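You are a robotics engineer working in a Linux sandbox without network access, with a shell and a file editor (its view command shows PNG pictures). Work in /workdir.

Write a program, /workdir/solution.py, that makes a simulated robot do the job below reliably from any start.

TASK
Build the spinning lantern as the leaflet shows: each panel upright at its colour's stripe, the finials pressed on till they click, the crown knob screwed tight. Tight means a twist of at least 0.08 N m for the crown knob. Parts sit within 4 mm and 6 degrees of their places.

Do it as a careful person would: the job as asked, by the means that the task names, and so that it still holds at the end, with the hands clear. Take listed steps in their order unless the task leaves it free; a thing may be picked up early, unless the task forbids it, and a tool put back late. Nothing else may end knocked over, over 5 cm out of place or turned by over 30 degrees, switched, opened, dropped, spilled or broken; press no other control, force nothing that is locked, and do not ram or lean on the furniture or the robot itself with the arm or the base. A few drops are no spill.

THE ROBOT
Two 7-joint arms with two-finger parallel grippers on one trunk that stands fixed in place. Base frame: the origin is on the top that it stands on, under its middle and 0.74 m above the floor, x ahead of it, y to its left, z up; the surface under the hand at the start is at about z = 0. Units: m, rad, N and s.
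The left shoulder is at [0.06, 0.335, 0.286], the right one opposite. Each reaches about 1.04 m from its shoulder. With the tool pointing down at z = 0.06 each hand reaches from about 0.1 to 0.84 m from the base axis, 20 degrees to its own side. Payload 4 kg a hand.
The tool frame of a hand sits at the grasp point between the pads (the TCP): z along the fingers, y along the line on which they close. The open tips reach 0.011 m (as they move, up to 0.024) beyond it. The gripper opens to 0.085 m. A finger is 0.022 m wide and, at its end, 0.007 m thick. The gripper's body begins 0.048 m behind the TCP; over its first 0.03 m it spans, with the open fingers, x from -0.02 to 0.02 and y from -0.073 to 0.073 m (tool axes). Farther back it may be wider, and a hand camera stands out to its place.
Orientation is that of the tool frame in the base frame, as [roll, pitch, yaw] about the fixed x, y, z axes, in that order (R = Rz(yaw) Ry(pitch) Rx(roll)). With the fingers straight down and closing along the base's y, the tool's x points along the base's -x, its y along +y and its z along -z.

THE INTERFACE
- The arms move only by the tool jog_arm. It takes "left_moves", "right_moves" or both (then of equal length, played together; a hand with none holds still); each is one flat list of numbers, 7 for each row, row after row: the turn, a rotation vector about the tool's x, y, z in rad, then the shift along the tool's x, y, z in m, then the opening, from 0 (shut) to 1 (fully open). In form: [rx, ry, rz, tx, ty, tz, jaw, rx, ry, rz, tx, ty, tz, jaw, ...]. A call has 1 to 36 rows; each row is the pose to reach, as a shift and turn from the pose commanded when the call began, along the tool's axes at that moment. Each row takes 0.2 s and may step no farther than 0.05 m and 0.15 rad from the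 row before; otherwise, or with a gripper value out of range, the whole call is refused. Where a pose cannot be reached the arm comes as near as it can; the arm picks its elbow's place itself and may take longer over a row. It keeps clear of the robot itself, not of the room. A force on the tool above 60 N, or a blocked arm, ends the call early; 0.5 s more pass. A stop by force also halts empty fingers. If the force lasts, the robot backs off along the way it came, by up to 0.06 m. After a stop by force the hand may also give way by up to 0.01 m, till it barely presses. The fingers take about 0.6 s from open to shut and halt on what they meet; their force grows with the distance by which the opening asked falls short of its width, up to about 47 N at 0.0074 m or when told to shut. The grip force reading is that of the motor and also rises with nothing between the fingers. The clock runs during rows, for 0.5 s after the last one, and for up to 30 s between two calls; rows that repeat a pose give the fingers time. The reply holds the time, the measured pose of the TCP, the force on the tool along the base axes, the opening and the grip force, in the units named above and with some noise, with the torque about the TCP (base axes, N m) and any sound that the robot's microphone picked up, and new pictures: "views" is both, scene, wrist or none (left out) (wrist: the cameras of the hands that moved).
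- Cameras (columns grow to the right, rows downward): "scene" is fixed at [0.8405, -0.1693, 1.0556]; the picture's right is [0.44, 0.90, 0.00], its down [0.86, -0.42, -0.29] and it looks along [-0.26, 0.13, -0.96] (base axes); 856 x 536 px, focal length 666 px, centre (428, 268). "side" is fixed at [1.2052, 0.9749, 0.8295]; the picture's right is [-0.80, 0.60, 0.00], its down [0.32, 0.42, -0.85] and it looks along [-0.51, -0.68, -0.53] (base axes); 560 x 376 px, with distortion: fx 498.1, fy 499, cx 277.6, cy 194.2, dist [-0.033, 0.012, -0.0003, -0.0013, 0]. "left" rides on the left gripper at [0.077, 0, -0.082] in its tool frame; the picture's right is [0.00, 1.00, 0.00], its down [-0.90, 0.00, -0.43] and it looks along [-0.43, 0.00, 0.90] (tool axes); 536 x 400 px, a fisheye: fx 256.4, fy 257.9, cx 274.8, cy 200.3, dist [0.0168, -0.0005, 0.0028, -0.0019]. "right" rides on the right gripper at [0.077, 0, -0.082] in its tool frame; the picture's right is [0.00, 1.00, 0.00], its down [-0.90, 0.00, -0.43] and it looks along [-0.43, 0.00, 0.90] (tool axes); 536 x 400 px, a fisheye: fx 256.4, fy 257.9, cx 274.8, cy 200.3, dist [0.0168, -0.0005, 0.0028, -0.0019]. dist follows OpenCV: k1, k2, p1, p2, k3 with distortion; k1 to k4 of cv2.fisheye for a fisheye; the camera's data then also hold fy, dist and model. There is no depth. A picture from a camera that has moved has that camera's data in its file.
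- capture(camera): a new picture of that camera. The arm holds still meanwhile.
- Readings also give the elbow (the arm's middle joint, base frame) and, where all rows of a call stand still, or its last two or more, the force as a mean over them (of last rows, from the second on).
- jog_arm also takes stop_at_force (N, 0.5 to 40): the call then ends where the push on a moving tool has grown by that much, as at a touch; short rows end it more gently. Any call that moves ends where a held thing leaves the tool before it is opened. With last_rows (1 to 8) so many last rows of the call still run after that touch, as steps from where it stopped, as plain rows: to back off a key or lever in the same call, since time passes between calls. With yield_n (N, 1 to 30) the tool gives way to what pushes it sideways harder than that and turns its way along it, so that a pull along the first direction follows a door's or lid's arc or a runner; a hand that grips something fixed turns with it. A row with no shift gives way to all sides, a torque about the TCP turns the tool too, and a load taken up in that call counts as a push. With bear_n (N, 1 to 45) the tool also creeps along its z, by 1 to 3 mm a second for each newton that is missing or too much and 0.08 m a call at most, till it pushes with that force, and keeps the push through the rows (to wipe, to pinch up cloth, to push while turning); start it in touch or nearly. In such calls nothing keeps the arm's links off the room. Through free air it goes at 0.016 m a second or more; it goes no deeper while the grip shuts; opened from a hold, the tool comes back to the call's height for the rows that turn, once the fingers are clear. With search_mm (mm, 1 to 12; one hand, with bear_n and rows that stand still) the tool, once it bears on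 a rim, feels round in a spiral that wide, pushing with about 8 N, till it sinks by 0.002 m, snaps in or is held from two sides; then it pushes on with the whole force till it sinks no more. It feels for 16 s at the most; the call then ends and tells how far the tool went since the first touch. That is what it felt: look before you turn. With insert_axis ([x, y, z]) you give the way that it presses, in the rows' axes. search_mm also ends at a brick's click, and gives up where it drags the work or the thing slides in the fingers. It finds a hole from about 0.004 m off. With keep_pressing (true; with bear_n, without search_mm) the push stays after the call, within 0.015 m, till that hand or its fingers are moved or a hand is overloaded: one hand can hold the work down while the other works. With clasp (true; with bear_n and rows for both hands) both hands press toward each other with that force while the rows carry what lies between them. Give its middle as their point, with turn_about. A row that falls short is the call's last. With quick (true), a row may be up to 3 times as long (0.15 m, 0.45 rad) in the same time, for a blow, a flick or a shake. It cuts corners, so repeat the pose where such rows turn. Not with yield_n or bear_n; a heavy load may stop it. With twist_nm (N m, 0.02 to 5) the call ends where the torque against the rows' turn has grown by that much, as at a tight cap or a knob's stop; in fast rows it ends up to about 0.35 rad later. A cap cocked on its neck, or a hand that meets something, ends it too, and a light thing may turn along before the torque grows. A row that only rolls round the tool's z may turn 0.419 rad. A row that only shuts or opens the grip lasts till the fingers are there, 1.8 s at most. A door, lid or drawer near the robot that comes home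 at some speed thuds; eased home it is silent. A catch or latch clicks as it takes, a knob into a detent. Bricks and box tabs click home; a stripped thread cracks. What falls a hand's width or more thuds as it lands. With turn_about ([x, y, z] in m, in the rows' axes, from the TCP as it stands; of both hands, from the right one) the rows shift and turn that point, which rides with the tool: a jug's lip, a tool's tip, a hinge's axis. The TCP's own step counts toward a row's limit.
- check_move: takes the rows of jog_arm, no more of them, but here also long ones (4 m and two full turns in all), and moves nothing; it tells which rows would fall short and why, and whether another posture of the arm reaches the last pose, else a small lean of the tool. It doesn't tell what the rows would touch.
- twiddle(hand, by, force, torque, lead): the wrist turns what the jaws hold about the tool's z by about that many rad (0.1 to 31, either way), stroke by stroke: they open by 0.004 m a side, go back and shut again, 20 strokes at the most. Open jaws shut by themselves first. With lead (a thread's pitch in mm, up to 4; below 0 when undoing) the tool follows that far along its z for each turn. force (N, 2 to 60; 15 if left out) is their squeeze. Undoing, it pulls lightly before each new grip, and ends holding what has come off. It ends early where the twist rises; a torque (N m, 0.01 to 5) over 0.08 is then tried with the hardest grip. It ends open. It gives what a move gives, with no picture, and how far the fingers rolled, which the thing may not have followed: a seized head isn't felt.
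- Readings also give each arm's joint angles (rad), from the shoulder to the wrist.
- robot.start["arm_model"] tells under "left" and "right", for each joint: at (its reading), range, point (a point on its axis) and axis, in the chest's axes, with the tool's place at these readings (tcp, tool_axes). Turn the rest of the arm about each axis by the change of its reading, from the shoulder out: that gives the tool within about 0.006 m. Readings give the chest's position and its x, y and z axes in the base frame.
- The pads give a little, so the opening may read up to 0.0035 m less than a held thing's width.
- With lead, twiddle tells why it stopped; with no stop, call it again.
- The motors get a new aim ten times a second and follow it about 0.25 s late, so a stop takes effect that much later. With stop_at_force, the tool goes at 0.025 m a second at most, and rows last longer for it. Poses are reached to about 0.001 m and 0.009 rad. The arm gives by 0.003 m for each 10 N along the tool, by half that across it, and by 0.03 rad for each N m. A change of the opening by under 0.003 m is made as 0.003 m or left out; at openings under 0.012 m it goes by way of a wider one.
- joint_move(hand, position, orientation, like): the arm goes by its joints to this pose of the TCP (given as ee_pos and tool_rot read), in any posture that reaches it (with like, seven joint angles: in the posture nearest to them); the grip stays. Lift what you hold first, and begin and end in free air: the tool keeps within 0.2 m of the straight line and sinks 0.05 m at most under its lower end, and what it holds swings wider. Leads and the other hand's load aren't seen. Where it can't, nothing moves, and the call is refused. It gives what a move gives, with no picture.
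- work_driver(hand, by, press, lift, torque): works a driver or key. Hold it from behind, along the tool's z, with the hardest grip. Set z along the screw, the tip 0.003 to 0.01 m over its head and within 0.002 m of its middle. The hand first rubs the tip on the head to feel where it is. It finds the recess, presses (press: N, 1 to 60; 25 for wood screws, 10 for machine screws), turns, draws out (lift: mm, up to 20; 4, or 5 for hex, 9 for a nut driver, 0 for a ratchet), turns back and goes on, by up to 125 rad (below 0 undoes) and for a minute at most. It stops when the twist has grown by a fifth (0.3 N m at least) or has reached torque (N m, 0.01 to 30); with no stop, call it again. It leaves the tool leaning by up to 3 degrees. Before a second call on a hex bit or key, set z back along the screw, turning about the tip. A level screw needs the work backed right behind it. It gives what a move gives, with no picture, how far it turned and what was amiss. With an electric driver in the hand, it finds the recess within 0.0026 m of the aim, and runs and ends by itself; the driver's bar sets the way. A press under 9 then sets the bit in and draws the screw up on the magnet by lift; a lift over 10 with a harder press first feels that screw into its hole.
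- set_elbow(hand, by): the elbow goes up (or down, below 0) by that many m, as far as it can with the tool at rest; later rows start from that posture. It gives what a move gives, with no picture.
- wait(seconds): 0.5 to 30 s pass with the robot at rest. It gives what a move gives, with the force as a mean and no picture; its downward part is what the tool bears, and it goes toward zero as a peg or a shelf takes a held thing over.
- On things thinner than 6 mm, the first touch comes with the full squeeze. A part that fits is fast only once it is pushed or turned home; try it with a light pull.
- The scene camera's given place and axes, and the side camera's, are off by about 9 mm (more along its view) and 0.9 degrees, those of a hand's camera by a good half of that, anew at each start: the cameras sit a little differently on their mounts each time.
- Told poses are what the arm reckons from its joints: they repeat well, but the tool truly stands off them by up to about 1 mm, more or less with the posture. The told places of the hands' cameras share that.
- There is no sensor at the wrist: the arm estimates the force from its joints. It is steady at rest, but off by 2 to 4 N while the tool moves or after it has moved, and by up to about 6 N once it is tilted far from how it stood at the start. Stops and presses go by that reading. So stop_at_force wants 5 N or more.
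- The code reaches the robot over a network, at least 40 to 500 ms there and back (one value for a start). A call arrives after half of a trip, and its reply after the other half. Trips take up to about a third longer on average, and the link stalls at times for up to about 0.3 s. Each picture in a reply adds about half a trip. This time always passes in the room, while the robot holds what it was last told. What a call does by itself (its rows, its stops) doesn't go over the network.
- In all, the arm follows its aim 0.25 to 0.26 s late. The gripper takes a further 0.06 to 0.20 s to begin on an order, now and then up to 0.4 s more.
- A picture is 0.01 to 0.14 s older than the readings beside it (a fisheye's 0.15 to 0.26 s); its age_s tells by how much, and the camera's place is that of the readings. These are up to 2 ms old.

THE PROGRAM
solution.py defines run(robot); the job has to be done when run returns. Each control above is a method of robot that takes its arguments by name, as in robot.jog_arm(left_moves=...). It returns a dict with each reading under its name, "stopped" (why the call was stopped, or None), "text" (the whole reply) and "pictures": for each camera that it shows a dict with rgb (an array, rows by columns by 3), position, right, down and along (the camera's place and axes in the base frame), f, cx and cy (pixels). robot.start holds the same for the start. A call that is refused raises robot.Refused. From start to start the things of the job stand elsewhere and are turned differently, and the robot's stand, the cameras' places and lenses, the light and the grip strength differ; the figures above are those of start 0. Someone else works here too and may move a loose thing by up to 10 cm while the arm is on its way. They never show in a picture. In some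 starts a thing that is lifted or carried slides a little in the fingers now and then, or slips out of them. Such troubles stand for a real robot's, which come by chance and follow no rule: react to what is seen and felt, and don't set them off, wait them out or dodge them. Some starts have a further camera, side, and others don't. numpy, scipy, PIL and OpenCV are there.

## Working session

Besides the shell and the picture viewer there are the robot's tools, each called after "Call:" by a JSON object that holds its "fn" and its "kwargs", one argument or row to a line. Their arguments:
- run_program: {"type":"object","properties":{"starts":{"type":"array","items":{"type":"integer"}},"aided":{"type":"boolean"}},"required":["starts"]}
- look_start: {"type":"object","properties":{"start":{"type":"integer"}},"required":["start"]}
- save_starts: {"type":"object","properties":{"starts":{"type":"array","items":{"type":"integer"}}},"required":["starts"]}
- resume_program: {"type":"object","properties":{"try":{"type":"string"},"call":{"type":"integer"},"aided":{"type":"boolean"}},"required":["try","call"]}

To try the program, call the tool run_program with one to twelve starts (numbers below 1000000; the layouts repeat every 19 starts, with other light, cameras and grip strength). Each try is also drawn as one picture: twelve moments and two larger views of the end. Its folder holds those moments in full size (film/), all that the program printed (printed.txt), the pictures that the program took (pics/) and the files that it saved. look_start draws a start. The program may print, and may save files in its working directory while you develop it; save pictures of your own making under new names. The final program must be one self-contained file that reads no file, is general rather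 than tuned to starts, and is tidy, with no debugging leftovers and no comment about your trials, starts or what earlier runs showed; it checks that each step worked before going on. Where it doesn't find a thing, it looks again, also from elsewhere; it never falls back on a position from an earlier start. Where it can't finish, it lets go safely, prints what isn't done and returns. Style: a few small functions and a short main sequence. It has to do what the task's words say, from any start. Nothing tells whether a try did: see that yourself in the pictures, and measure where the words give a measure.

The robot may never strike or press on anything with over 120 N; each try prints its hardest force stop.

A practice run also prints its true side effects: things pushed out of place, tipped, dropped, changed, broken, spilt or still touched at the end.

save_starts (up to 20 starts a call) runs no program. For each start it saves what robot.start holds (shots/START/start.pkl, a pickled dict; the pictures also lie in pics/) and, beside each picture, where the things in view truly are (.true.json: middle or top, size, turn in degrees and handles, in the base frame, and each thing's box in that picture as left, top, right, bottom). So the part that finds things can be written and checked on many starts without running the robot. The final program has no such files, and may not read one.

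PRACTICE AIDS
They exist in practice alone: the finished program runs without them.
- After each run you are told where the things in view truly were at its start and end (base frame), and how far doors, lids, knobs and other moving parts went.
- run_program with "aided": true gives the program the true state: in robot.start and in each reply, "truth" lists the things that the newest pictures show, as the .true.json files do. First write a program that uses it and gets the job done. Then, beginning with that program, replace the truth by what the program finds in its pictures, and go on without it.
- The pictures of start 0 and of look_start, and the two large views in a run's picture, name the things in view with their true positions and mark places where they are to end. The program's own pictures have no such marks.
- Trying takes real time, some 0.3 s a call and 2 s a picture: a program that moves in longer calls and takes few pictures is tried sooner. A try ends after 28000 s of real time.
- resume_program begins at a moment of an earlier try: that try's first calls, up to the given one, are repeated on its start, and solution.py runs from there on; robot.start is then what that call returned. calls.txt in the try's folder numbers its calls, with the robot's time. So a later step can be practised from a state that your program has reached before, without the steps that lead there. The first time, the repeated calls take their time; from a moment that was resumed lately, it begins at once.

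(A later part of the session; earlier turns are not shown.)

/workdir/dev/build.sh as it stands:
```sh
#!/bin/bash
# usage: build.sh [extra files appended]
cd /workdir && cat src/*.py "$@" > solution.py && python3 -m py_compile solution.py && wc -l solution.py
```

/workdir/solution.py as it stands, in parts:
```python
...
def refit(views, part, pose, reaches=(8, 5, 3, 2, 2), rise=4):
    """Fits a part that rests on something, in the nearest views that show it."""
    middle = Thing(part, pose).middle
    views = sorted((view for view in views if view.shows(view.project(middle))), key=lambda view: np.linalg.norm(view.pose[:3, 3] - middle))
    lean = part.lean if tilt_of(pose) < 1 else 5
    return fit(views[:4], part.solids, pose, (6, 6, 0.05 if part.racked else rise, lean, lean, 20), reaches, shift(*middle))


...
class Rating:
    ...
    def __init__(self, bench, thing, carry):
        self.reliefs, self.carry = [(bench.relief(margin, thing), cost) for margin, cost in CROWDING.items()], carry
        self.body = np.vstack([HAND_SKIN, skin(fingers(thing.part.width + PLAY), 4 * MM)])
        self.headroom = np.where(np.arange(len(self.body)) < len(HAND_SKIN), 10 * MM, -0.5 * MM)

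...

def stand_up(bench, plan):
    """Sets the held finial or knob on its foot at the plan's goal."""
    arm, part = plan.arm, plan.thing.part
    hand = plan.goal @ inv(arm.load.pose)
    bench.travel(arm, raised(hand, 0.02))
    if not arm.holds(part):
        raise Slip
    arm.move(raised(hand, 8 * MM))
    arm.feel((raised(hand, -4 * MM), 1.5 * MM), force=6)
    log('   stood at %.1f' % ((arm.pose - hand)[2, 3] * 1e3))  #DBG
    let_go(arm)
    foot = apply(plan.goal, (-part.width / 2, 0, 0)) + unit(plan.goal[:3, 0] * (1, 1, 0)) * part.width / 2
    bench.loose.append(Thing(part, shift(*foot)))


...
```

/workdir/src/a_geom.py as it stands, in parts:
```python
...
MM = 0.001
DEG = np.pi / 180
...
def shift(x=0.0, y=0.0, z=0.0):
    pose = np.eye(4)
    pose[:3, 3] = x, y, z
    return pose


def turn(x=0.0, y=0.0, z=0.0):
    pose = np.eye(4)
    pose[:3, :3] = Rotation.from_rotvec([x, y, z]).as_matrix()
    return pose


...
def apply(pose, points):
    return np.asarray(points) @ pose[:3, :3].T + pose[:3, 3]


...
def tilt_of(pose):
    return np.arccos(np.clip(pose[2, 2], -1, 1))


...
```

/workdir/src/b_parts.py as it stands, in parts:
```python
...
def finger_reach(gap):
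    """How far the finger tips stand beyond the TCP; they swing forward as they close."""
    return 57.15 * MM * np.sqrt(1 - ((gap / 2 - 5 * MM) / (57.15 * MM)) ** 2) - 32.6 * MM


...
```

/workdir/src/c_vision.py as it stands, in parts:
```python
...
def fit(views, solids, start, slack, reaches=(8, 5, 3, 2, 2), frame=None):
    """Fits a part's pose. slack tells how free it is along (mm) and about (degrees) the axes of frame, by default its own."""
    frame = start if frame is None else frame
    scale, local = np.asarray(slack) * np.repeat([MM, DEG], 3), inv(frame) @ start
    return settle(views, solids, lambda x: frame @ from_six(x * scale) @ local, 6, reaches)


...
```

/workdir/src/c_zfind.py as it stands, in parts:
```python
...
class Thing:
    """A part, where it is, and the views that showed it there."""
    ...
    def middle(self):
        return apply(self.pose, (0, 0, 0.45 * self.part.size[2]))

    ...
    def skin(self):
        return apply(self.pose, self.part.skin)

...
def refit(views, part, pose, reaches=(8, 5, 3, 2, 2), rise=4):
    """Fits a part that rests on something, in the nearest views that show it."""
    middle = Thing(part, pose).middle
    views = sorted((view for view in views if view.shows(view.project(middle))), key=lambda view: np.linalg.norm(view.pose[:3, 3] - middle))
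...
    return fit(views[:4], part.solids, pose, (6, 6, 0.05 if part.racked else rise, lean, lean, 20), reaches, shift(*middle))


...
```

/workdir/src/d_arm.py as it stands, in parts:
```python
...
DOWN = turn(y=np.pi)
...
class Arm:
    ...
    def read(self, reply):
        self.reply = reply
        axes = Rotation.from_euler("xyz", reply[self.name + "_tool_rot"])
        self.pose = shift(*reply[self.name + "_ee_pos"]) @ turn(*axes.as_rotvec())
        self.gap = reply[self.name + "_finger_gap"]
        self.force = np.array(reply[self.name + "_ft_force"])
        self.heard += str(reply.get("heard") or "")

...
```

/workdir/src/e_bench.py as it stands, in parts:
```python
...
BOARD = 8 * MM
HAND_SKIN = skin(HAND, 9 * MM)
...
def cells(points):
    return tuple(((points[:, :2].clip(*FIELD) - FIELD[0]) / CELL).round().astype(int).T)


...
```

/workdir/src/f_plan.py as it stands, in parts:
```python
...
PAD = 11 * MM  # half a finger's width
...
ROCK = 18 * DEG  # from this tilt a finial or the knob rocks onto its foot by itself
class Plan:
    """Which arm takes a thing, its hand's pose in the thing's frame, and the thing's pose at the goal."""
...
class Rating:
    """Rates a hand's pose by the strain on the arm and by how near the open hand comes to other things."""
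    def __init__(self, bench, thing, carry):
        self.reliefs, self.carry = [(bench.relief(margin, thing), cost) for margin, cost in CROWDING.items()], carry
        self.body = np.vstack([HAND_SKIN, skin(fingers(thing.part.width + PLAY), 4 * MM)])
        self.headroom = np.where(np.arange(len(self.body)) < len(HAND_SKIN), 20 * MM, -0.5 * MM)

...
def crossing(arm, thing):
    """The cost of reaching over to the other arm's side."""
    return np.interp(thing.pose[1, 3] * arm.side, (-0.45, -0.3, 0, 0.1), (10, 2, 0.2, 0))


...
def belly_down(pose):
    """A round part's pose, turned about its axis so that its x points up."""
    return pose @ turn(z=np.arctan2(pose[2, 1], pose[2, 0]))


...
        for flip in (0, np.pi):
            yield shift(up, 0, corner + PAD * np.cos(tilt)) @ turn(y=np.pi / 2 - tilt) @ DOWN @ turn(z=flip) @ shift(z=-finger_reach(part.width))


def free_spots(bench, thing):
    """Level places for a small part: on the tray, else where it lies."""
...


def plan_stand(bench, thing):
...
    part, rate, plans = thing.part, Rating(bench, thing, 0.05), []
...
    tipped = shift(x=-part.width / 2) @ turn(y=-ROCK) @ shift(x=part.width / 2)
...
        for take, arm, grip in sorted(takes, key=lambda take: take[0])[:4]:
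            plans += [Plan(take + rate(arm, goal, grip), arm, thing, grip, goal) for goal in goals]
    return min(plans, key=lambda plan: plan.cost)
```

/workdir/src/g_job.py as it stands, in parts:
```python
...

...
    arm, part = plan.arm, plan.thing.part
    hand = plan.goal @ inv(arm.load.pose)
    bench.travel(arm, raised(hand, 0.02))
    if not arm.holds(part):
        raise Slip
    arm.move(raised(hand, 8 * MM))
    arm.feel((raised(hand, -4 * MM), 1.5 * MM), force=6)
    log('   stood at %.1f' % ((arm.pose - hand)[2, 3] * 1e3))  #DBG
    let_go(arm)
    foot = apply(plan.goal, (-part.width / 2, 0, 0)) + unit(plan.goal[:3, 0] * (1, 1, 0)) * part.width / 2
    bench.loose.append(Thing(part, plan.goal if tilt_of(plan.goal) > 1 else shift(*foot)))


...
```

```bash
cd /workdir; python3 - <<'EOF'
def sub(f,a,b,n=1):
    s=open(f).read(); assert a in s,(f,a); open(f,'w').write(s.replace(a,b) if n==0 else s.replace(a,b,n))
F='src/f_plan.py'
s=open(F).read()
s=s[:s.index('def lying_grips')]+'''def lying_grips(part, tilts):
    """Grips on a lying part, in its belly-down frame, with the wrist tilted toward its tip and the fingers clear of its foot."""
    for tilt in np.array(tilts) * DEG:
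        up = PAD * abs(np.sin(tilt)) - 7 * MM
        corner = (2 * MM - (part.width / 2 + up + PAD * np.sin(tilt)) * np.sin(ROCK)) / np.cos(ROCK) if tilt > 0 else -3 * MM
        for flip in (0, np.pi):
            yield shift(up, 0, corner + PAD * np.cos(tilt)) @ turn(y=np.pi / 2 - tilt) @ DOWN @ turn(z=flip) @ shift(z=-finger_reach(part.width))


def free_spots(bench, thing):
    """Level places for a small part: on the tray, else where it lies."""
    spots = [] if bench.tray is None else apply(bench.tray, [(x, y, BOARD) for x in (-0.07, -0.03, 0.01, 0.05) for y in (0.09, 0.14, 0.19)])
    relief = bench.relief(36 * MM, thing)
    return [shift(*spot) for spot in spots if relief[cells(spot[None])] < BOARD + MM] or [shift(*thing.middle[:2], thing.skin[:, 2].min())]


def plan_stand(bench, thing):
    """The easiest way to set a lying finial or knob on its foot, or else to lay it down where that can be done."""
    part, rate, plans = thing.part, Rating(bench, thing, 0.05), []
    thing.pose, spots = belly_down(thing.pose), free_spots(bench, thing)
    tipped = shift(x=-part.width / 2) @ turn(y=-ROCK) @ shift(x=part.width / 2)
    standing = [spot @ turn(z=yaw * DEG) @ tipped for spot in spots for yaw in range(0, 360, 30)]
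    lying = [spot @ shift(z=part.width / 2) @ turn(z=-np.pi / 2) @ turn(y=-np.pi / 2) for spot in spots]
    for cost, tilts, goals in ((0, (22, 30, 38, 46), standing), (2.5, (0, -15, -30), lying)):
        takes = [(cost + crossing(arm, thing) + rate(arm, thing.pose, grip), arm, grip) for arm in bench.arms for grip in lying_grips(part, tilts)]
        for take, arm, grip in sorted(takes, key=lambda take: take[0])[:4]:
            plans += [Plan(take + rate(arm, goal, grip), arm, thing, grip, goal) for goal in goals]
    return min(plans, key=lambda plan: plan.cost)
'''
s=s.replace("len(HAND_SKIN), 10 * MM, -0.5 * MM)","len(HAND_SKIN), 20 * MM, -0.5 * MM)")
open(F,'w').write(s)
sub('src/c_zfind.py','lean = part.lean if tilt_of(pose) < 1 else 5\n    return fit(views[:4], part.solids, pose, (6, 6, 0.05 if part.racked else rise, lean, lean, 20)','lean = part.lean if tilt_of(pose) < 1 else 0.5\n    return fit(views[:4], part.solids, pose, (6, 6, 0.05 if part.racked else rise, lean, lean, 20)')
G='src/g_job.py'
sub(G,'''def stand_up(bench, plan):
    """Sets the held finial or knob on its foot at the plan's goal."""''','''def set_down(bench, plan):
    """Sets the held finial or knob down at the plan's goal."""''')
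sub(G,"Thing(part, shift(*foot)))","Thing(part, plan.goal if tilt_of(plan.goal) > 1 else shift(*foot)))")
sub(G,"            stand_up(bench, plan)","            set_down(bench, plan)")
EOF
python3 /tmp/p2.py $(seq 1 15); dev/build.sh dev/dbg.py
```

```text
1 fl 0.5 dir-71 tilt30 camL bend1.4/1.1 tw-1.0/2.3 0s
2 fl 2.4 dir115 tilt38 camU bend0.9/1.6 tw-2.2/-0.0 0s
3 fl 1.0 dir58 tilt22 camL bend1.5/1.4 tw0.8/-2.4 | fl 12.7 dir14 tilt0 camL bend1.0/0.6 tw0.1/1.5 0s
4 fl 0.2 dir-116 tilt30 camU bend0.9/1.3 tw2.0/0.4 | fl 0.4 dir125 tilt38 camL bend0.7/0.8 tw0.9/2.3 | fl 0.9 dir36 tilt22 camL bend1.5/1.3 tw0.4/-2.5 0s
5 fl 0.3 dir110 tilt38 camL bend1.0/0.7 tw0.9/-2.2 | fl 1.0 dir28 tilt22 camL bend1.5/1.4 tw0.5/-2.4 | fl 5.3 dir123 tilt30 camL bend1.6/0.9 tw-0.7/-0.6 0s
6 fl 2.6 dir31 tilt0 camL bend1.0/0.6 tw0.4/1.4 | cl 0.2 dir-112 tilt30 camU bend0.8/1.5 tw2.1/0.4 0s
7 fl 0.2 dir-108 tilt30 camU bend0.8/1.5 tw1.9/0.4 | cl 0.2 dir-132 tilt30 camU bend0.6/1.5 tw2.0/0.4 0s
8 fl 1.9 dir4 tilt22 camL bend1.7/1.6 tw0.1/-2.4 | fl 0.1 dir-112 tilt30 camU bend0.7/1.6 tw1.9/0.4 0s
9 fl 0.3 dir-123 tilt38 camU bend0.5/1.5 tw2.3/-0.1 | fl 1.9 dir-41 tilt22 camL bend1.6/1.6 tw-0.5/-2.4 | fl 0.2 dir-119 tilt30 camU bend0.6/1.6 tw1.9/0.4 | cl 0.2 dir81 tilt38 camL bend1.3/0.9 tw0.8/-2.2 1s
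10 cl 0.3 dir80 tilt38 camL bend1.3/0.9 tw0.8/-2.2 0s
11 fl 1.1 dir137 tilt38 camL bend0.5/0.7 tw0.6/-2.2 | fl 2.6 dir160 tilt0 camL bend0.9/0.6 tw-0.3/-1.4 | fl 1.0 dir-72 tilt38 camU bend1.5/1.5 tw2.2/0.0 | cl 2.5 dir140 tilt15 camL bend1.2/0.7 tw-0.4/-0.9 1s
12 fl 2.5 dir11 tilt0 camL bend1.0/0.6 tw0.1/1.4 | fl 3.0 dir59 tilt22 camL bend1.3/1.3 tw0.9/-2.4 | cl 2.5 dir151 tilt15 camL bend1.2/0.7 tw-0.4/-1.0 0s
13 cl 0.2 dir86 tilt46 camL bend1.5/0.5 tw0.8/1.8 0s
14 fl 2.0 dir-36 tilt22 camL bend1.7/1.4 tw-0.6/-2.4 0s
15  0s
1196 solution.py
```

Call:
{"fn": "run_program", "kwargs": {
  "starts": [20,21,22,23,24,25,27,28,29,30,31,32]
}}

```text
start 20: the program ran to its end; ended at 62 s after 34 calls; force stops 0; side effects: none; picture: runs/008_start20/film.png
truly, at the start (base frame, m): lantern plinth middle [0.541, 0.108, 0.013], turned -58.0 degrees; battery tea light middle [0.444, -0.274, 0.016], turned 33.0 degrees; battery tea light middle [0.669, -0.111, 0.019], turned -17.0 degrees; lantern spindle middle [0.565, 0.27, 0.068], turned 90.0 degrees; picture drum middle [0.6, -0.087, 0.028], turned 91.0 degrees; vane wheel middle [0.466, -0.074, 0.018], turned 86.0 degrees; grooved post middle [0.669, 0.27, 0.082], turned 90.0 degrees; grooved post middle [0.617, 0.27, 0.082], turned 90.0 degrees; grooved post middle [0.513, 0.27, 0.082], turned 90.0 degrees; grooved post middle [0.461, 0.27, 0.082], turned 90.0 degrees; red lantern panel middle [0.666, -0.22, 0.061], turned 91.0 degrees; yellow lantern panel middle [0.608, -0.222, 0.061], turned 91.0 degrees; green lantern panel middle [0.55, -0.223, 0.061], turned 91.0 degrees; blue lantern panel middle [0.492, -0.224, 0.061], turned 91.0 degrees; roof frame middle [0.48, 0.479, 0.023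], turned -144.0 degrees; corner finial middle [0.67, 0.33, 0.019], turned 90.0 degrees
truly, at the end (base frame, m): lantern plinth middle [0.541, 0.108, 0.013], turned -58.0 degrees; battery tea light middle [0.444, -0.274, 0.016], turned 33.0 degrees; battery tea light middle [0.669, -0.111, 0.019], turned -17.0 degrees; lantern spindle middle [0.565, 0.27, 0.068], turned 90.0 degrees; picture drum middle [0.6, -0.087, 0.028], turned 91.0 degrees; vane wheel middle [0.466, -0.074, 0.018], turned 86.0 degrees; grooved post middle [0.669, 0.27, 0.082], turned 90.0 degrees; grooved post middle [0.617, 0.27, 0.082], turned 90.0 degrees; grooved post middle [0.513, 0.27, 0.082], turned 90.0 degrees; grooved post middle [0.461, 0.27, 0.082], turned 90.0 degrees; red lantern panel middle [0.666, -0.22, 0.061], turned 91.0 degrees; yellow lantern panel middle [0.608, -0.222, 0.061], turned 91.0 degrees; green lantern panel middle [0.55, -0.223, 0.061], turned 91.0 degrees; blue lantern panel middle [0.492, -0.224, 0.061], turned 91.0 degrees; roof frame middle [0.48, 0.479, 0.023], turned -144.0 degrees; corner finial middle [0.67, 0.33, 0.019], turned 90.0 degrees
Not done: the right arm's way is blocked
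Traceback (most recent call last):
  File "solution.py", line 1193, in run
    try: build(bench)
         ~~~~~^^^^^^^
  File "solution.py", line 1133, in build
    bench.travel(arm, arm.rest)
    ~~~~~~~~~~~~^^^^^^^^^^^^^^^
  File "solution.py", line 668, in travel
    raise Trouble(f"the {arm.name} arm's way is blocked")
<run_path>.Trouble: the right arm's way is blocked

start 21: the program ran to its end; ended at 440 s after 265 calls; force stops 0; side effects: none; picture: runs/008_start21/film.png
truly, at the start (base frame, m): lantern plinth middle [0.605, 0.013, 0.013], turned 18.0 degrees; battery tea light middle [0.704, -0.327, 0.016], turned -134.0 degrees; battery tea light middle [0.683, -0.226, 0.019], turned 95.0 degrees; lantern spindle middle [0.547, 0.165, 0.068], turned 89.0 degrees; picture drum middle [0.587, -0.19, 0.028], turned 90.0 degrees; vane wheel middle [0.501, -0.176, 0.018], turned 71.0 degrees; grooved post middle [0.651, 0.163, 0.082], turned 89.0 degrees; grooved post middle [0.599, 0.164, 0.082], turned 89.0 degrees; grooved post middle [0.495, 0.166, 0.082], turned 89.0 degrees; grooved post middle [0.443, 0.167, 0.082], turned 89.0 degrees; red lantern panel middle [0.65, -0.325, 0.061], turned 90.0 degrees; yellow lantern panel middle [0.592, -0.325, 0.061], turned 90.0 degrees; green lantern panel middle [0.534, -0.325, 0.061], turned 90.0 degrees; blue lantern panel middle [0.476, -0.325, 0.061], turned 90.0 degrees; roof frame middle [0.468, 0.355, 0.023], turned -79.0 degrees; corner finial middle [0.653, 0.223, 0.019], turned 89.0 degrees
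truly, at the end (base frame, m): lantern plinth middle [0.593, -0.051, 0.013], turned -13.0 degrees; battery tea light middle [0.566, -0.044, 0.029], turned 114.0 degrees; battery tea light middle [0.62, -0.058, 0.029], turned 167.0 degrees; lantern spindle middle [0.593, -0.05, 0.068], turned 4.0 degrees; picture drum middle [0.594, -0.05, 0.091], turned 121.0 degrees; vane wheel middle [0.593, -0.051, 0.121], turned 104.0 degrees; grooved post middle [0.634, -0.117, 0.081], turned -13.0 degrees; grooved post middle [0.527, -0.092, 0.081], turned -13.0 degrees; grooved post middle [0.659, -0.009, 0.081], turned 77.0 degrees; grooved post middle [0.529, 0.076, 0.067], turned -4.0 degrees; red lantern panel middle [0.644, -0.338, 0.061], turned 88.0 degrees; yellow lantern panel middle [0.586, -0.337, 0.061], turned 88.0 degrees; green lantern panel middle [0.533, -0.335, 0.06], turned 88.0 degrees; blue lantern panel middle [0.52, -0.342, 0.056], turned -1.0 degrees; roof frame middle [0.59, 0.265, 0.023], turned -98.0 degrees; corner finial middle [0.723, 0.077, 0.019], turned 69.0 degrees
Not done: no blue panel was found

start 22: the program ran to its end; ended at 848 s after 404 calls; force stops 0; side effects: none; picture: runs/008_start22/film.png
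truly, at the start (base frame, m): lantern plinth middle [0.555, 0.004, 0.013], turned 25.0 degrees; battery tea light middle [0.678, -0.187, 0.019], turned -101.0 degrees; battery tea light middle [0.705, -0.293, 0.016], turned 168.0 degrees; lantern spindle middle [0.565, 0.17, 0.068], turned 90.0 degrees; picture drum middle [0.581, -0.187, 0.028], turned 94.0 degrees; vane wheel middle [0.476, -0.166, 0.018], turned -178.0 degrees; grooved post middle [0.669, 0.17, 0.082], turned 90.0 degrees; grooved post middle [0.617, 0.17, 0.082], turned 90.0 degrees; grooved post middle [0.513, 0.17, 0.082], turned 90.0 degrees; grooved post middle [0.461, 0.17, 0.082], turned 90.0 degrees; red lantern panel middle [0.653, -0.317, 0.061], turned 94.0 degrees; yellow lantern panel middle [0.595, -0.321, 0.061], turned 94.0 degrees; green lantern panel middle [0.537, -0.325, 0.061], turned 94.0 degrees; blue lantern panel middle [0.479, -0.328, 0.061], turned 94.0 degrees; roof frame middle [0.503, 0.294, 0.023], turned 63.0 degrees; corner finial middle [0.67, 0.23, 0.019], turned 90.0 degrees
truly, at the end (base frame, m): lantern plinth middle [0.551, -0.088, 0.013], turned 10.0 degrees; battery tea light middle [0.58, -0.084, 0.029], turned -96.0 degrees; battery tea light middle [0.523, -0.094, 0.029], turned -51.0 degrees; lantern spindle middle [0.548, 0.021, 0.069], turned 53.0 degrees; picture drum middle [0.557, 0.011, 0.047], turned 165.0 degrees; vane wheel middle [0.519, -0.042, 0.036], turned -123.0 degrees; grooved post middle [0.67, 0.085, 0.017], turned -71.0 degrees; grooved post middle [0.424, 0.031, 0.017], turned 36.0 degrees; grooved post middle [0.703, 0.002, 0.009], turned 168.0 degrees; grooved post middle [0.603, -0.042, 0.035], turned 120.0 degrees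; red lantern panel middle [0.665, -0.346, 0.06], turned 100.0 degrees; yellow lantern panel middle [0.64, -0.297, 0.056], turned 16.0 degrees; green lantern panel middle [0.535, 0.047, 0.058], turned -167.0 degrees; blue lantern panel middle [0.439, -0.078, 0.019], turned -67.0 degrees; roof frame middle [0.462, 0.132, 0.023], turned 74.0 degrees; corner finial middle [0.639, 0.104, 0.019], turned 100.0 degrees
Not done: no yellow panel was found

start 23: the program ran to its end; ended at 970 s after 367 calls; force stops 0; side effects: none; picture: runs/008_start23/film.png
truly, at the start (base frame, m): lantern plinth middle [0.502, 0.002, 0.013], turned 179.0 degrees; battery tea light middle [0.681, -0.216, 0.019], turned -13.0 degrees; battery tea light middle [0.693, -0.388, 0.019], turned -105.0 degrees; lantern spindle middle [0.563, 0.162, 0.068], turned 97.0 degrees; picture drum middle [0.637, -0.044, 0.02], turned -147.0 degrees; vane wheel middle [0.487, -0.19, 0.018], turned 90.0 degrees; grooved post middle [0.666, 0.174, 0.082], turned 97.0 degrees; grooved post middle [0.615, 0.168, 0.082], turned 97.0 degrees; grooved post middle [0.511, 0.156, 0.082], turned 97.0 degrees; grooved post middle [0.46, 0.15, 0.082], turned 97.0 degrees; red lantern panel middle [0.65, -0.325, 0.061], turned 90.0 degrees; yellow lantern panel middle [0.592, -0.325, 0.061], turned 90.0 degrees; green lantern panel middle [0.534, -0.325, 0.061], turned 90.0 degrees; blue lantern panel middle [0.476, -0.325, 0.061], turned 90.0 degrees; roof frame middle [0.491, 0.299, 0.023], turned 97.0 degrees; corner finial middle [0.639, 0.234, 0.016], turned -116.0 degrees
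truly, at the end (base frame, m): lantern plinth middle [0.502, 0.002, 0.013], turned 178.0 degrees; battery tea light middle [0.475, 0.004, 0.029], turned 4.0 degrees; battery tea light middle [0.529, 0.002, 0.029], turned 127.0 degrees; lantern spindle middle [0.502, 0.002, 0.068], turned 102.0 degrees; picture drum middle [0.502, 0.002, 0.091], turned -137.0 degrees; vane wheel middle [0.503, 0.002, 0.121], turned -174.0 degrees; grooved post middle [0.448, 0.059, 0.081], turned 89.0 degrees; grooved post middle [0.556, -0.054, 0.081], turned 89.0 degrees; grooved post middle [0.558, 0.056, 0.081], turned 90.0 degrees; grooved post middle [0.445, -0.052, 0.081], turned 90.0 degrees; red lantern panel middle [0.503, 0.058, 0.079], turned -1.0 degrees; yellow lantern panel middle [0.446, 0.004, 0.079], turned 88.0 degrees; green lantern panel middle [0.5, -0.053, 0.079], turned -1.0 degrees; blue lantern panel middle [0.557, 0.001, 0.079], turned -91.0 degrees; roof frame middle [0.502, 0.003, 0.151], turned 89.0 degrees; corner finial middle [0.558, 0.056, 0.153], turned 85.0 degrees

start 24: the program ran to its end; ended at 939 s after 388 calls; force stops 0; side effects: none; picture: runs/008_start24/film.png
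truly, at the start (base frame, m): lantern plinth middle [0.606, 0.013, 0.013], turned 74.0 degrees; battery tea light middle [0.665, -0.22, 0.019], turned 90.0 degrees; battery tea light middle [0.665, -0.158, 0.019], turned 90.0 degrees; lantern spindle middle [0.556, 0.171, 0.068], turned 89.0 degrees; picture drum middle [0.581, -0.176, 0.028], turned -149.0 degrees; vane wheel middle [0.479, -0.149, 0.018], turned 95.0 degrees; grooved post middle [0.66, 0.169, 0.082], turned 89.0 degrees; grooved post middle [0.608, 0.17, 0.082], turned 89.0 degrees; grooved post middle [0.504, 0.172, 0.082], turned 89.0 degrees; grooved post middle [0.452, 0.173, 0.082], turned 89.0 degrees; red lantern panel middle [0.65, -0.325, 0.061], turned 90.0 degrees; yellow lantern panel middle [0.592, -0.325, 0.061], turned 90.0 degrees; green lantern panel middle [0.534, -0.325, 0.061], turned 90.0 degrees; blue lantern panel middle [0.476, -0.325, 0.061], turned 90.0 degrees; roof frame middle [0.504, 0.317, 0.023], turned 89.0 degrees; corner finial middle [0.635, 0.221, 0.016], turned 26.0 degrees
truly, at the end (base frame, m): lantern plinth middle [0.606, 0.013, 0.013], turned 74.0 degrees; battery tea light middle [0.599, -0.013, 0.029], turned -165.0 degrees; battery tea light middle [0.615, 0.04, 0.029], turned 125.0 degrees; lantern spindle middle [0.606, 0.013, 0.068], turned 27.0 degrees; picture drum middle [0.606, 0.013, 0.091], turned -135.0 degrees; vane wheel middle [0.606, 0.012, 0.121], turned 79.0 degrees; grooved post middle [0.643, -0.056, 0.081], turned 75.0 degrees; grooved post middle [0.675, 0.05, 0.081], turned 75.0 degrees; grooved post middle [0.616, 0.067, 0.072], turned 74.0 degrees; grooved post middle [0.538, -0.025, 0.081], turned 75.0 degrees; red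 lantern panel middle [0.659, -0.002, 0.079], turned 73.0 degrees; yellow lantern panel middle [0.497, 0.172, 0.029], turned 66.0 degrees; green lantern panel middle [0.553, 0.029, 0.079], turned 74.0 degrees; blue lantern panel middle [0.591, -0.041, 0.079], turned 164.0 degrees; roof frame middle [0.607, 0.013, 0.151], turned 73.0 degrees; corner finial middle [0.538, -0.025, 0.153], turned 85.0 degrees

start 25: the program ran to its end; ended at 854 s after 371 calls; force stops 0; side effects: ln light0 broken; ln light1 broken; picture: runs/008_start25/film.png
truly, at the start (base frame, m): lantern plinth middle [0.556, 0.081, 0.013], turned 177.0 degrees; battery tea light middle [0.704, -0.33, 0.016], turned 43.0 degrees; battery tea light middle [0.567, -0.186, 0.019], turned 36.0 degrees; lantern spindle middle [0.565, 0.22, 0.068], turned 90.0 degrees; picture drum middle [0.592, -0.118, 0.028], turned 161.0 degrees; vane wheel middle [0.463, -0.113, 0.018], turned -22.0 degrees; grooved post middle [0.669, 0.22, 0.082], turned 90.0 degrees; grooved post middle [0.617, 0.22, 0.082], turned 90.0 degrees; grooved post middle [0.513, 0.22, 0.082], turned 90.0 degrees; grooved post middle [0.461, 0.22, 0.082], turned 90.0 degrees; red lantern panel middle [0.65, -0.275, 0.061], turned 90.0 degrees; yellow lantern panel middle [0.592, -0.275, 0.061], turned 90.0 degrees; green lantern panel middle [0.534, -0.275, 0.061], turned 90.0 degrees; blue lantern panel middle [0.476, -0.275, 0.061], turned 90.0 degrees; roof frame middle [0.544, 0.434, 0.023], turned -85.0 degrees; corner finial middle [0.67, 0.28, 0.019], turned 90.0 degrees
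truly, at the end (base frame, m): lantern plinth middle [0.556, 0.081, 0.013], turned 177.0 degrees; battery tea light middle [0.585, 0.08, 0.029], turned 15.0 degrees; battery tea light middle [0.529, 0.083, 0.029], turned -104.0 degrees; lantern spindle middle [0.556, 0.082, 0.068], turned 25.0 degrees; picture drum middle [0.556, 0.081, 0.091], turned -174.0 degrees; vane wheel middle [0.556, 0.081, 0.121], turned -53.0 degrees; grooved post middle [0.503, 0.139, 0.081], turned 87.0 degrees; grooved post middle [0.609, 0.024, 0.081], turned 88.0 degrees; grooved post middle [0.613, 0.134, 0.081], turned 88.0 degrees; grooved post middle [0.498, 0.029, 0.081], turned 87.0 degrees; red lantern panel middle [0.558, 0.137, 0.079], turned -2.0 degrees; yellow lantern panel middle [0.5, 0.084, 0.079], turned 88.0 degrees; green lantern panel middle [0.553, 0.026, 0.079], turned 178.0 degrees; blue lantern panel middle [0.611, 0.08, 0.079], turned -92.0 degrees; roof frame middle [0.556, 0.082, 0.151], turned -92.0 degrees; corner finial middle [0.609, 0.024, 0.153], turned 60.0 degrees

start 27: the program ran to its end; ended at 51 s after 33 calls; force stops 0; side effects: none; picture: runs/008_start27/film.png
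truly, at the start (base frame, m): lantern plinth middle [0.513, 0.113, 0.013], turned -86.0 degrees; battery tea light middle [0.678, -0.061, 0.019], turned -95.0 degrees; battery tea light middle [0.69, -0.174, 0.019], turned -96.0 degrees; lantern spindle middle [0.565, 0.27, 0.068], turned 90.0 degrees; picture drum middle [0.644, 0.002, 0.02], turned 96.0 degrees; vane wheel middle [0.523, -0.085, 0.018], turned 88.0 degrees; grooved post middle [0.669, 0.27, 0.082], turned 90.0 degrees; grooved post middle [0.617, 0.27, 0.082], turned 90.0 degrees; grooved post middle [0.513, 0.27, 0.082], turned 90.0 degrees; grooved post middle [0.461, 0.27, 0.082], turned 90.0 degrees; red lantern panel middle [0.65, -0.225, 0.061], turned 90.0 degrees; yellow lantern panel middle [0.592, -0.225, 0.061], turned 90.0 degrees; green lantern panel middle [0.534, -0.225, 0.061], turned 90.0 degrees; blue lantern panel middle [0.476, -0.225, 0.061], turned 90.0 degrees; roof frame middle [0.488, 0.456, 0.023], turned 19.0 degrees; corner finial middle [0.652, 0.332, 0.016], turned 1.0 degrees
truly, at the end (base frame, m): lantern plinth middle [0.513, 0.113, 0.013], turned -86.0 degrees; battery tea light middle [0.678, -0.061, 0.019], turned -95.0 degrees; battery tea light middle [0.69, -0.174, 0.019], turned -96.0 degrees; lantern spindle middle [0.565, 0.27, 0.068], turned 90.0 degrees; picture drum middle [0.644, 0.002, 0.02], turned 96.0 degrees; vane wheel middle [0.523, -0.085, 0.018], turned 88.0 degrees; grooved post middle [0.669, 0.27, 0.082], turned 90.0 degrees; grooved post middle [0.617, 0.27, 0.082], turned 90.0 degrees; grooved post middle [0.513, 0.27, 0.082], turned 90.0 degrees; grooved post middle [0.461, 0.27, 0.082], turned 90.0 degrees; red lantern panel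 middle [0.65, -0.225, 0.061], turned 90.0 degrees; yellow lantern panel middle [0.592, -0.225, 0.061], turned 90.0 degrees; green lantern panel middle [0.534, -0.225, 0.061], turned 90.0 degrees; blue lantern panel middle [0.476, -0.225, 0.061], turned 90.0 degrees; roof frame middle [0.488, 0.456, 0.023], turned 19.0 degrees; corner finial middle [0.652, 0.332, 0.016], turned 1.0 degrees
Not done: the right arm's way is blocked
Traceback (most recent call last):
  File "solution.py", line 1193, in run
    try: build(bench)
         ~~~~~^^^^^^^
  File "solution.py", line 1133, in build
    bench.travel(arm, arm.rest)
    ~~~~~~~~~~~~^^^^^^^^^^^^^^^
  File "solution.py", line 668, in travel
    raise Trouble(f"the {arm.name} arm's way is blocked")
<run_path>.Trouble: the right arm's way is blocked

start 28: the program ran to its end; ended at 46 s after 33 calls; force stops 0; side effects: none; picture: runs/008_start28/film.png
truly, at the start (base frame, m): lantern plinth middle [0.503, 0.075, 0.013], turned -84.0 degrees; battery tea light middle [0.683, -0.069, 0.019], turned -29.0 degrees; battery tea light middle [0.706, -0.256, 0.015], turned -27.0 degrees; lantern spindle middle [0.565, 0.27, 0.068], turned 90.0 degrees; picture drum middle [0.614, -0.062, 0.028], turned -177.0 degrees; vane wheel middle [0.487, -0.09, 0.018], turned 90.0 degrees; grooved post middle [0.669, 0.27, 0.082], turned 90.0 degrees; grooved post middle [0.617, 0.27, 0.082], turned 90.0 degrees; grooved post middle [0.513, 0.27, 0.082], turned 90.0 degrees; grooved post middle [0.461, 0.27, 0.082], turned 90.0 degrees; red lantern panel middle [0.65, -0.225, 0.061], turned 90.0 degrees; yellow lantern panel middle [0.592, -0.225, 0.061], turned 90.0 degrees; green lantern panel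 middle [0.534, -0.225, 0.061], turned 90.0 degrees; blue lantern panel middle [0.476, -0.225, 0.061], turned 90.0 degrees; roof frame middle [0.455, 0.416, 0.023], turned -100.0 degrees; corner finial middle [0.663, 0.318, 0.016], turned -44.0 degrees
truly, at the end (base frame, m): lantern plinth middle [0.503, 0.075, 0.013], turned -84.0 degrees; battery tea light middle [0.683, -0.069, 0.019], turned -29.0 degrees; battery tea light middle [0.706, -0.256, 0.015], turned -27.0 degrees; lantern spindle middle [0.565, 0.27, 0.068], turned 90.0 degrees; picture drum middle [0.614, -0.062, 0.028], turned -177.0 degrees; vane wheel middle [0.487, -0.09, 0.018], turned 90.0 degrees; grooved post middle [0.669, 0.27, 0.082], turned 90.0 degrees; grooved post middle [0.617, 0.27, 0.082], turned 90.0 degrees; grooved post middle [0.513, 0.27, 0.082], turned 90.0 degrees; grooved post middle [0.461, 0.27, 0.082], turned 90.0 degrees; red lantern panel middle [0.65, -0.225, 0.061], turned 90.0 degrees; yellow lantern panel middle [0.592, -0.225, 0.061], turned 90.0 degrees; green lantern panel middle [0.534, -0.225, 0.061], turned 90.0 degrees; blue lantern panel middle [0.476, -0.225, 0.061], turned 90.0 degrees; roof frame middle [0.455, 0.416, 0.023], turned -100.0 degrees; corner finial middle [0.663, 0.318, 0.016], turned -44.0 degrees
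Not done: the right arm's way is blocked
Traceback (most recent call last):
  File "solution.py", line 1193, in run
    try: build(bench)
         ~~~~~^^^^^^^
  File "solution.py", line 1133, in build
    bench.travel(arm, arm.rest)
    ~~~~~~~~~~~~^^^^^^^^^^^^^^^
  File "solution.py", line 668, in travel
    raise Trouble(f"the {arm.name} arm's way is blocked")
<run_path>.Trouble: the right arm's way is blocked

start 29: the program ran to its end; ended at 48 s after 33 calls; force stops 0; side effects: none; picture: runs/008_start29/film.png
truly, at the start (base frame, m): lantern plinth middle [0.552, 0.107, 0.013], turned -82.0 degrees; battery tea light middle [0.712, -0.179, 0.014], turned 100.0 degrees; battery tea light middle [0.665, -0.058, 0.019], turned 90.0 degrees; lantern spindle middle [0.556, 0.269, 0.068], turned 93.0 degrees; picture drum middle [0.587, -0.09, 0.028], turned 90.0 degrees; vane wheel middle [0.482, -0.052, 0.018], turned -124.0 degrees; grooved post middle [0.66, 0.275, 0.082], turned 93.0 degrees; grooved post middle [0.608, 0.272, 0.082], turned 93.0 degrees; grooved post middle [0.504, 0.267, 0.082], turned 93.0 degrees; grooved post middle [0.452, 0.264, 0.082], turned 93.0 degrees; red lantern panel middle [0.65, -0.225, 0.061], turned 90.0 degrees; yellow lantern panel middle [0.592, -0.225, 0.061], turned 90.0 degrees; green lantern panel middle [0.534, -0.225, 0.061], turned 90.0 degrees; blue lantern panel middle [0.476, -0.225, 0.061], turned 90.0 degrees; roof frame middle [0.459, 0.475, 0.023], turned 71.0 degrees; corner finial middle [0.658, 0.335, 0.019], turned 93.0 degrees
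truly, at the end (base frame, m): lantern plinth middle [0.552, 0.107, 0.013], turned -82.0 degrees; battery tea light middle [0.712, -0.179, 0.014], turned 100.0 degrees; battery tea light middle [0.665, -0.058, 0.019], turned 90.0 degrees; lantern spindle middle [0.556, 0.269, 0.068], turned 93.0 degrees; picture drum middle [0.587, -0.09, 0.028], turned 90.0 degrees; vane wheel middle [0.482, -0.052, 0.018], turned -124.0 degrees; grooved post middle [0.66, 0.275, 0.082], turned 93.0 degrees; grooved post middle [0.608, 0.272, 0.082], turned 93.0 degrees; grooved post middle [0.504, 0.267, 0.082], turned 93.0 degrees; grooved post middle [0.452, 0.264, 0.082], turned 93.0 degrees; red lantern panel middle [0.65, -0.225, 0.061], turned 90.0 degrees; yellow lantern panel middle [0.592, -0.225, 0.061], turned 90.0 degrees; green lantern panel middle [0.534, -0.225, 0.061], turned 90.0 degrees; blue lantern panel middle [0.476, -0.225, 0.061], turned 90.0 degrees; roof frame middle [0.459, 0.475, 0.023], turned 71.0 degrees; corner finial middle [0.658, 0.335, 0.019], turned 93.0 degrees
Not done: the right arm's way is blocked
Traceback (most recent call last):
  File "solution.py", line 1193, in run
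    try: build(bench)
         ~~~~~^^^^^^^
  File "solution.py", line 1133, in build
    bench.travel(arm, arm.rest)
    ~~~~~~~~~~~~^^^^^^^^^^^^^^^
  File "solution.py", line 668, in travel
    raise Trouble(f"the {arm.name} arm's way is blocked")
<run_path>.Trouble: the right arm's way is blocked

start 30: the program ran to its end; ended at 844 s after 411 calls; force stops 0; side effects: none; picture: runs/008_start30/film.png
truly, at the start (base frame, m): lantern plinth middle [0.51, 0.009, 0.013], turned 100.0 degrees; battery tea light middle [0.705, -0.267, 0.016], turned 1.0 degrees; battery tea light middle [0.706, -0.137, 0.015], turned 19.0 degrees; lantern spindle middle [0.556, 0.171, 0.068], turned 88.0 degrees; picture drum middle [0.621, -0.138, 0.028], turned -76.0 degrees; vane wheel middle [0.492, -0.16, 0.018], turned -145.0 degrees; grooved post middle [0.66, 0.168, 0.082], turned 88.0 degrees; grooved post middle [0.608, 0.17, 0.082], turned 88.0 degrees; grooved post middle [0.504, 0.173, 0.082], turned 88.0 degrees; grooved post middle [0.452, 0.174, 0.082], turned 88.0 degrees; red lantern panel middle [0.65, -0.325, 0.061], turned 90.0 degrees; yellow lantern panel middle [0.592, -0.325, 0.061], turned 90.0 degrees; green lantern panel middle [0.534, -0.325, 0.061], turned 90.0 degrees; blue lantern panel middle [0.476, -0.325, 0.061], turned 90.0 degrees; roof frame middle [0.456, 0.361, 0.023], turned 15.0 degrees; corner finial middle [0.624, 0.24, 0.016], turned -129.0 degrees
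truly, at the end (base frame, m): lantern plinth middle [0.475, 0.058, 0.013], turned 82.0 degrees; battery tea light middle [0.471, 0.031, 0.029], turned 82.0 degrees; battery tea light middle [0.48, 0.085, 0.029], turned 76.0 degrees; lantern spindle middle [0.471, 0.055, 0.068], turned 67.0 degrees; picture drum middle [0.47, 0.053, 0.091], turned 0.0 degrees; vane wheel middle [0.467, 0.051, 0.121], turned -137.0 degrees; grooved post middle [0.522, -0.003, 0.081], turned -9.0 degrees; grooved post middle [0.413, 0.013, 0.081], turned -8.0 degrees; grooved post middle [0.538, 0.105, 0.081], turned 82.0 degrees; grooved post middle [0.426, 0.121, 0.081], turned 82.0 degrees; red lantern panel middle [0.642, -0.002, 0.005], turned 139.0 degrees; yellow lantern panel middle [0.613, 0.008, 0.002], turned 0.0 degrees; green lantern panel middle [0.429, 0.071, 0.08], turned 163.0 degrees; blue lantern panel middle [0.467, 0.005, 0.079], turned -9.0 degrees; roof frame middle [0.55, 0.015, 0.085], turned -100.0 degrees; corner finial middle [0.569, 0.082, 0.008], turned 76.0 degrees

start 31: the program ran to its end; ended at 660 s after 393 calls; force stops 0; side effects: none; picture: runs/008_start31/film.png
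truly, at the start (base frame, m): lantern plinth middle [0.555, 0.077, 0.013], turned 89.0 degrees; battery tea light middle [0.705, -0.122, 0.016], turned -44.0 degrees; battery tea light middle [0.712, -0.243, 0.014], turned 155.0 degrees; lantern spindle middle [0.565, 0.216, 0.068], turned 92.0 degrees; picture drum middle [0.627, -0.059, 0.025], turned -104.0 degrees; vane wheel middle [0.478, -0.103, 0.018], turned -52.0 degrees; grooved post middle [0.669, 0.22, 0.082], turned 92.0 degrees; grooved post middle [0.617, 0.218, 0.082], turned 92.0 degrees; grooved post middle [0.513, 0.214, 0.082], turned 92.0 degrees; grooved post middle [0.461, 0.212, 0.082], turned 92.0 degrees; red lantern panel middle [0.65, -0.275, 0.061], turned 90.0 degrees; yellow lantern panel middle [0.592, -0.275, 0.061], turned 90.0 degrees; green lantern panel middle [0.534, -0.275, 0.061], turned 90.0 degrees; blue lantern panel middle [0.476, -0.275, 0.061], turned 90.0 degrees; roof frame middle [0.461, 0.394, 0.023], turned -168.0 degrees; corner finial middle [0.643, 0.258, 0.016], turned 60.0 degrees
truly, at the end (base frame, m): lantern plinth middle [0.555, 0.076, 0.013], turned 89.0 degrees; battery tea light middle [0.556, 0.104, 0.029], turned -41.0 degrees; battery tea light middle [0.555, 0.049, 0.029], turned -94.0 degrees; lantern spindle middle [0.555, 0.077, 0.068], turned 33.0 degrees; picture drum middle [0.555, 0.077, 0.091], turned -146.0 degrees; vane wheel middle [0.555, 0.076, 0.121], turned 55.0 degrees; grooved post middle [0.609, 0.02, 0.081], turned 89.0 degrees; grooved post middle [0.499, 0.022, 0.081], turned 90.0 degrees; grooved post middle [0.501, 0.132, 0.081], turned 90.0 degrees; grooved post middle [0.611, 0.131, 0.081], turned 89.0 degrees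; red lantern panel middle [0.61, 0.075, 0.079], turned 89.0 degrees; yellow lantern panel middle [0.556, 0.132, 0.079], turned 179.0 degrees; green lantern panel middle [0.5, 0.077, 0.079], turned 89.0 degrees; blue lantern panel middle [0.554, 0.021, 0.079], turned 179.0 degrees; roof frame middle [0.555, 0.077, 0.151], turned 179.0 degrees; corner finial middle [0.646, 0.256, 0.016], turned -34.0 degrees
Not done: the finial could not be picked up

start 32: the program ran to its end; ended at 45 s after 33 calls; force stops 0; side effects: none; picture: runs/008_start32/film.png
truly, at the start (base frame, m): lantern plinth middle [0.568, 0.111, 0.013], turned 165.0 degrees; battery tea light middle [0.704, -0.277, 0.016], turned -13.0 degrees; battery tea light middle [0.705, -0.21, 0.016], turned 71.0 degrees; lantern spindle middle [0.565, 0.27, 0.068], turned 90.0 degrees; picture drum middle [0.632, -0.064, 0.028], turned 90.0 degrees; vane wheel middle [0.487, -0.09, 0.018], turned 90.0 degrees; grooved post middle [0.669, 0.27, 0.082], turned 90.0 degrees; grooved post middle [0.617, 0.27, 0.082], turned 90.0 degrees; grooved post middle [0.513, 0.27, 0.082], turned 90.0 degrees; grooved post middle [0.461, 0.27, 0.082], turned 90.0 degrees; red lantern panel middle [0.65, -0.225, 0.061], turned 90.0 degrees; yellow lantern panel middle [0.592, -0.225, 0.061], turned 90.0 degrees; green lantern panel middle [0.534, -0.225, 0.061], turned 90.0 degrees; blue lantern panel middle [0.476, -0.225, 0.061], turned 90.0 degrees; roof frame middle [0.456, 0.472, 0.023], turned -159.0 degrees; corner finial middle [0.67, 0.33, 0.019], turned 90.0 degrees
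truly, at the end (base frame, m): lantern plinth middle [0.568, 0.111, 0.013], turned 165.0 degrees; battery tea light middle [0.704, -0.277, 0.016], turned -13.0 degrees; battery tea light middle [0.705, -0.21, 0.016], turned 71.0 degrees; lantern spindle middle [0.565, 0.27, 0.068], turned 90.0 degrees; picture drum middle [0.632, -0.064, 0.028], turned 90.0 degrees; vane wheel middle [0.487, -0.09, 0.018], turned 90.0 degrees; grooved post middle [0.669, 0.27, 0.082], turned 90.0 degrees; grooved post middle [0.617, 0.27, 0.082], turned 90.0 degrees; grooved post middle [0.513, 0.27, 0.082], turned 90.0 degrees; grooved post middle [0.461, 0.27, 0.082], turned 90.0 degrees; red lantern panel middle [0.65, -0.225, 0.061], turned 90.0 degrees; yellow lantern panel middle [0.592, -0.225, 0.061], turned 90.0 degrees; green lantern panel middle [0.534, -0.225, 0.061], turned 90.0 degrees; blue lantern panel middle [0.476, -0.225, 0.061], turned 90.0 degrees; roof frame middle [0.456, 0.472, 0.023], turned -159.0 degrees; corner finial middle [0.67, 0.33, 0.019], turned 90.0 degrees
Not done: the right arm's way is blocked
Traceback (most recent call last):
  File "solution.py", line 1193, in run
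    try: build(bench)
         ~~~~~^^^^^^^
  File "solution.py", line 1133, in build
    bench.travel(arm, arm.rest)
    ~~~~~~~~~~~~^^^^^^^^^^^^^^^
  File "solution.py", line 668, in travel
    raise Trouble(f"the {arm.name} arm's way is blocked")
<run_path>.Trouble: the right arm's way is blocked
```

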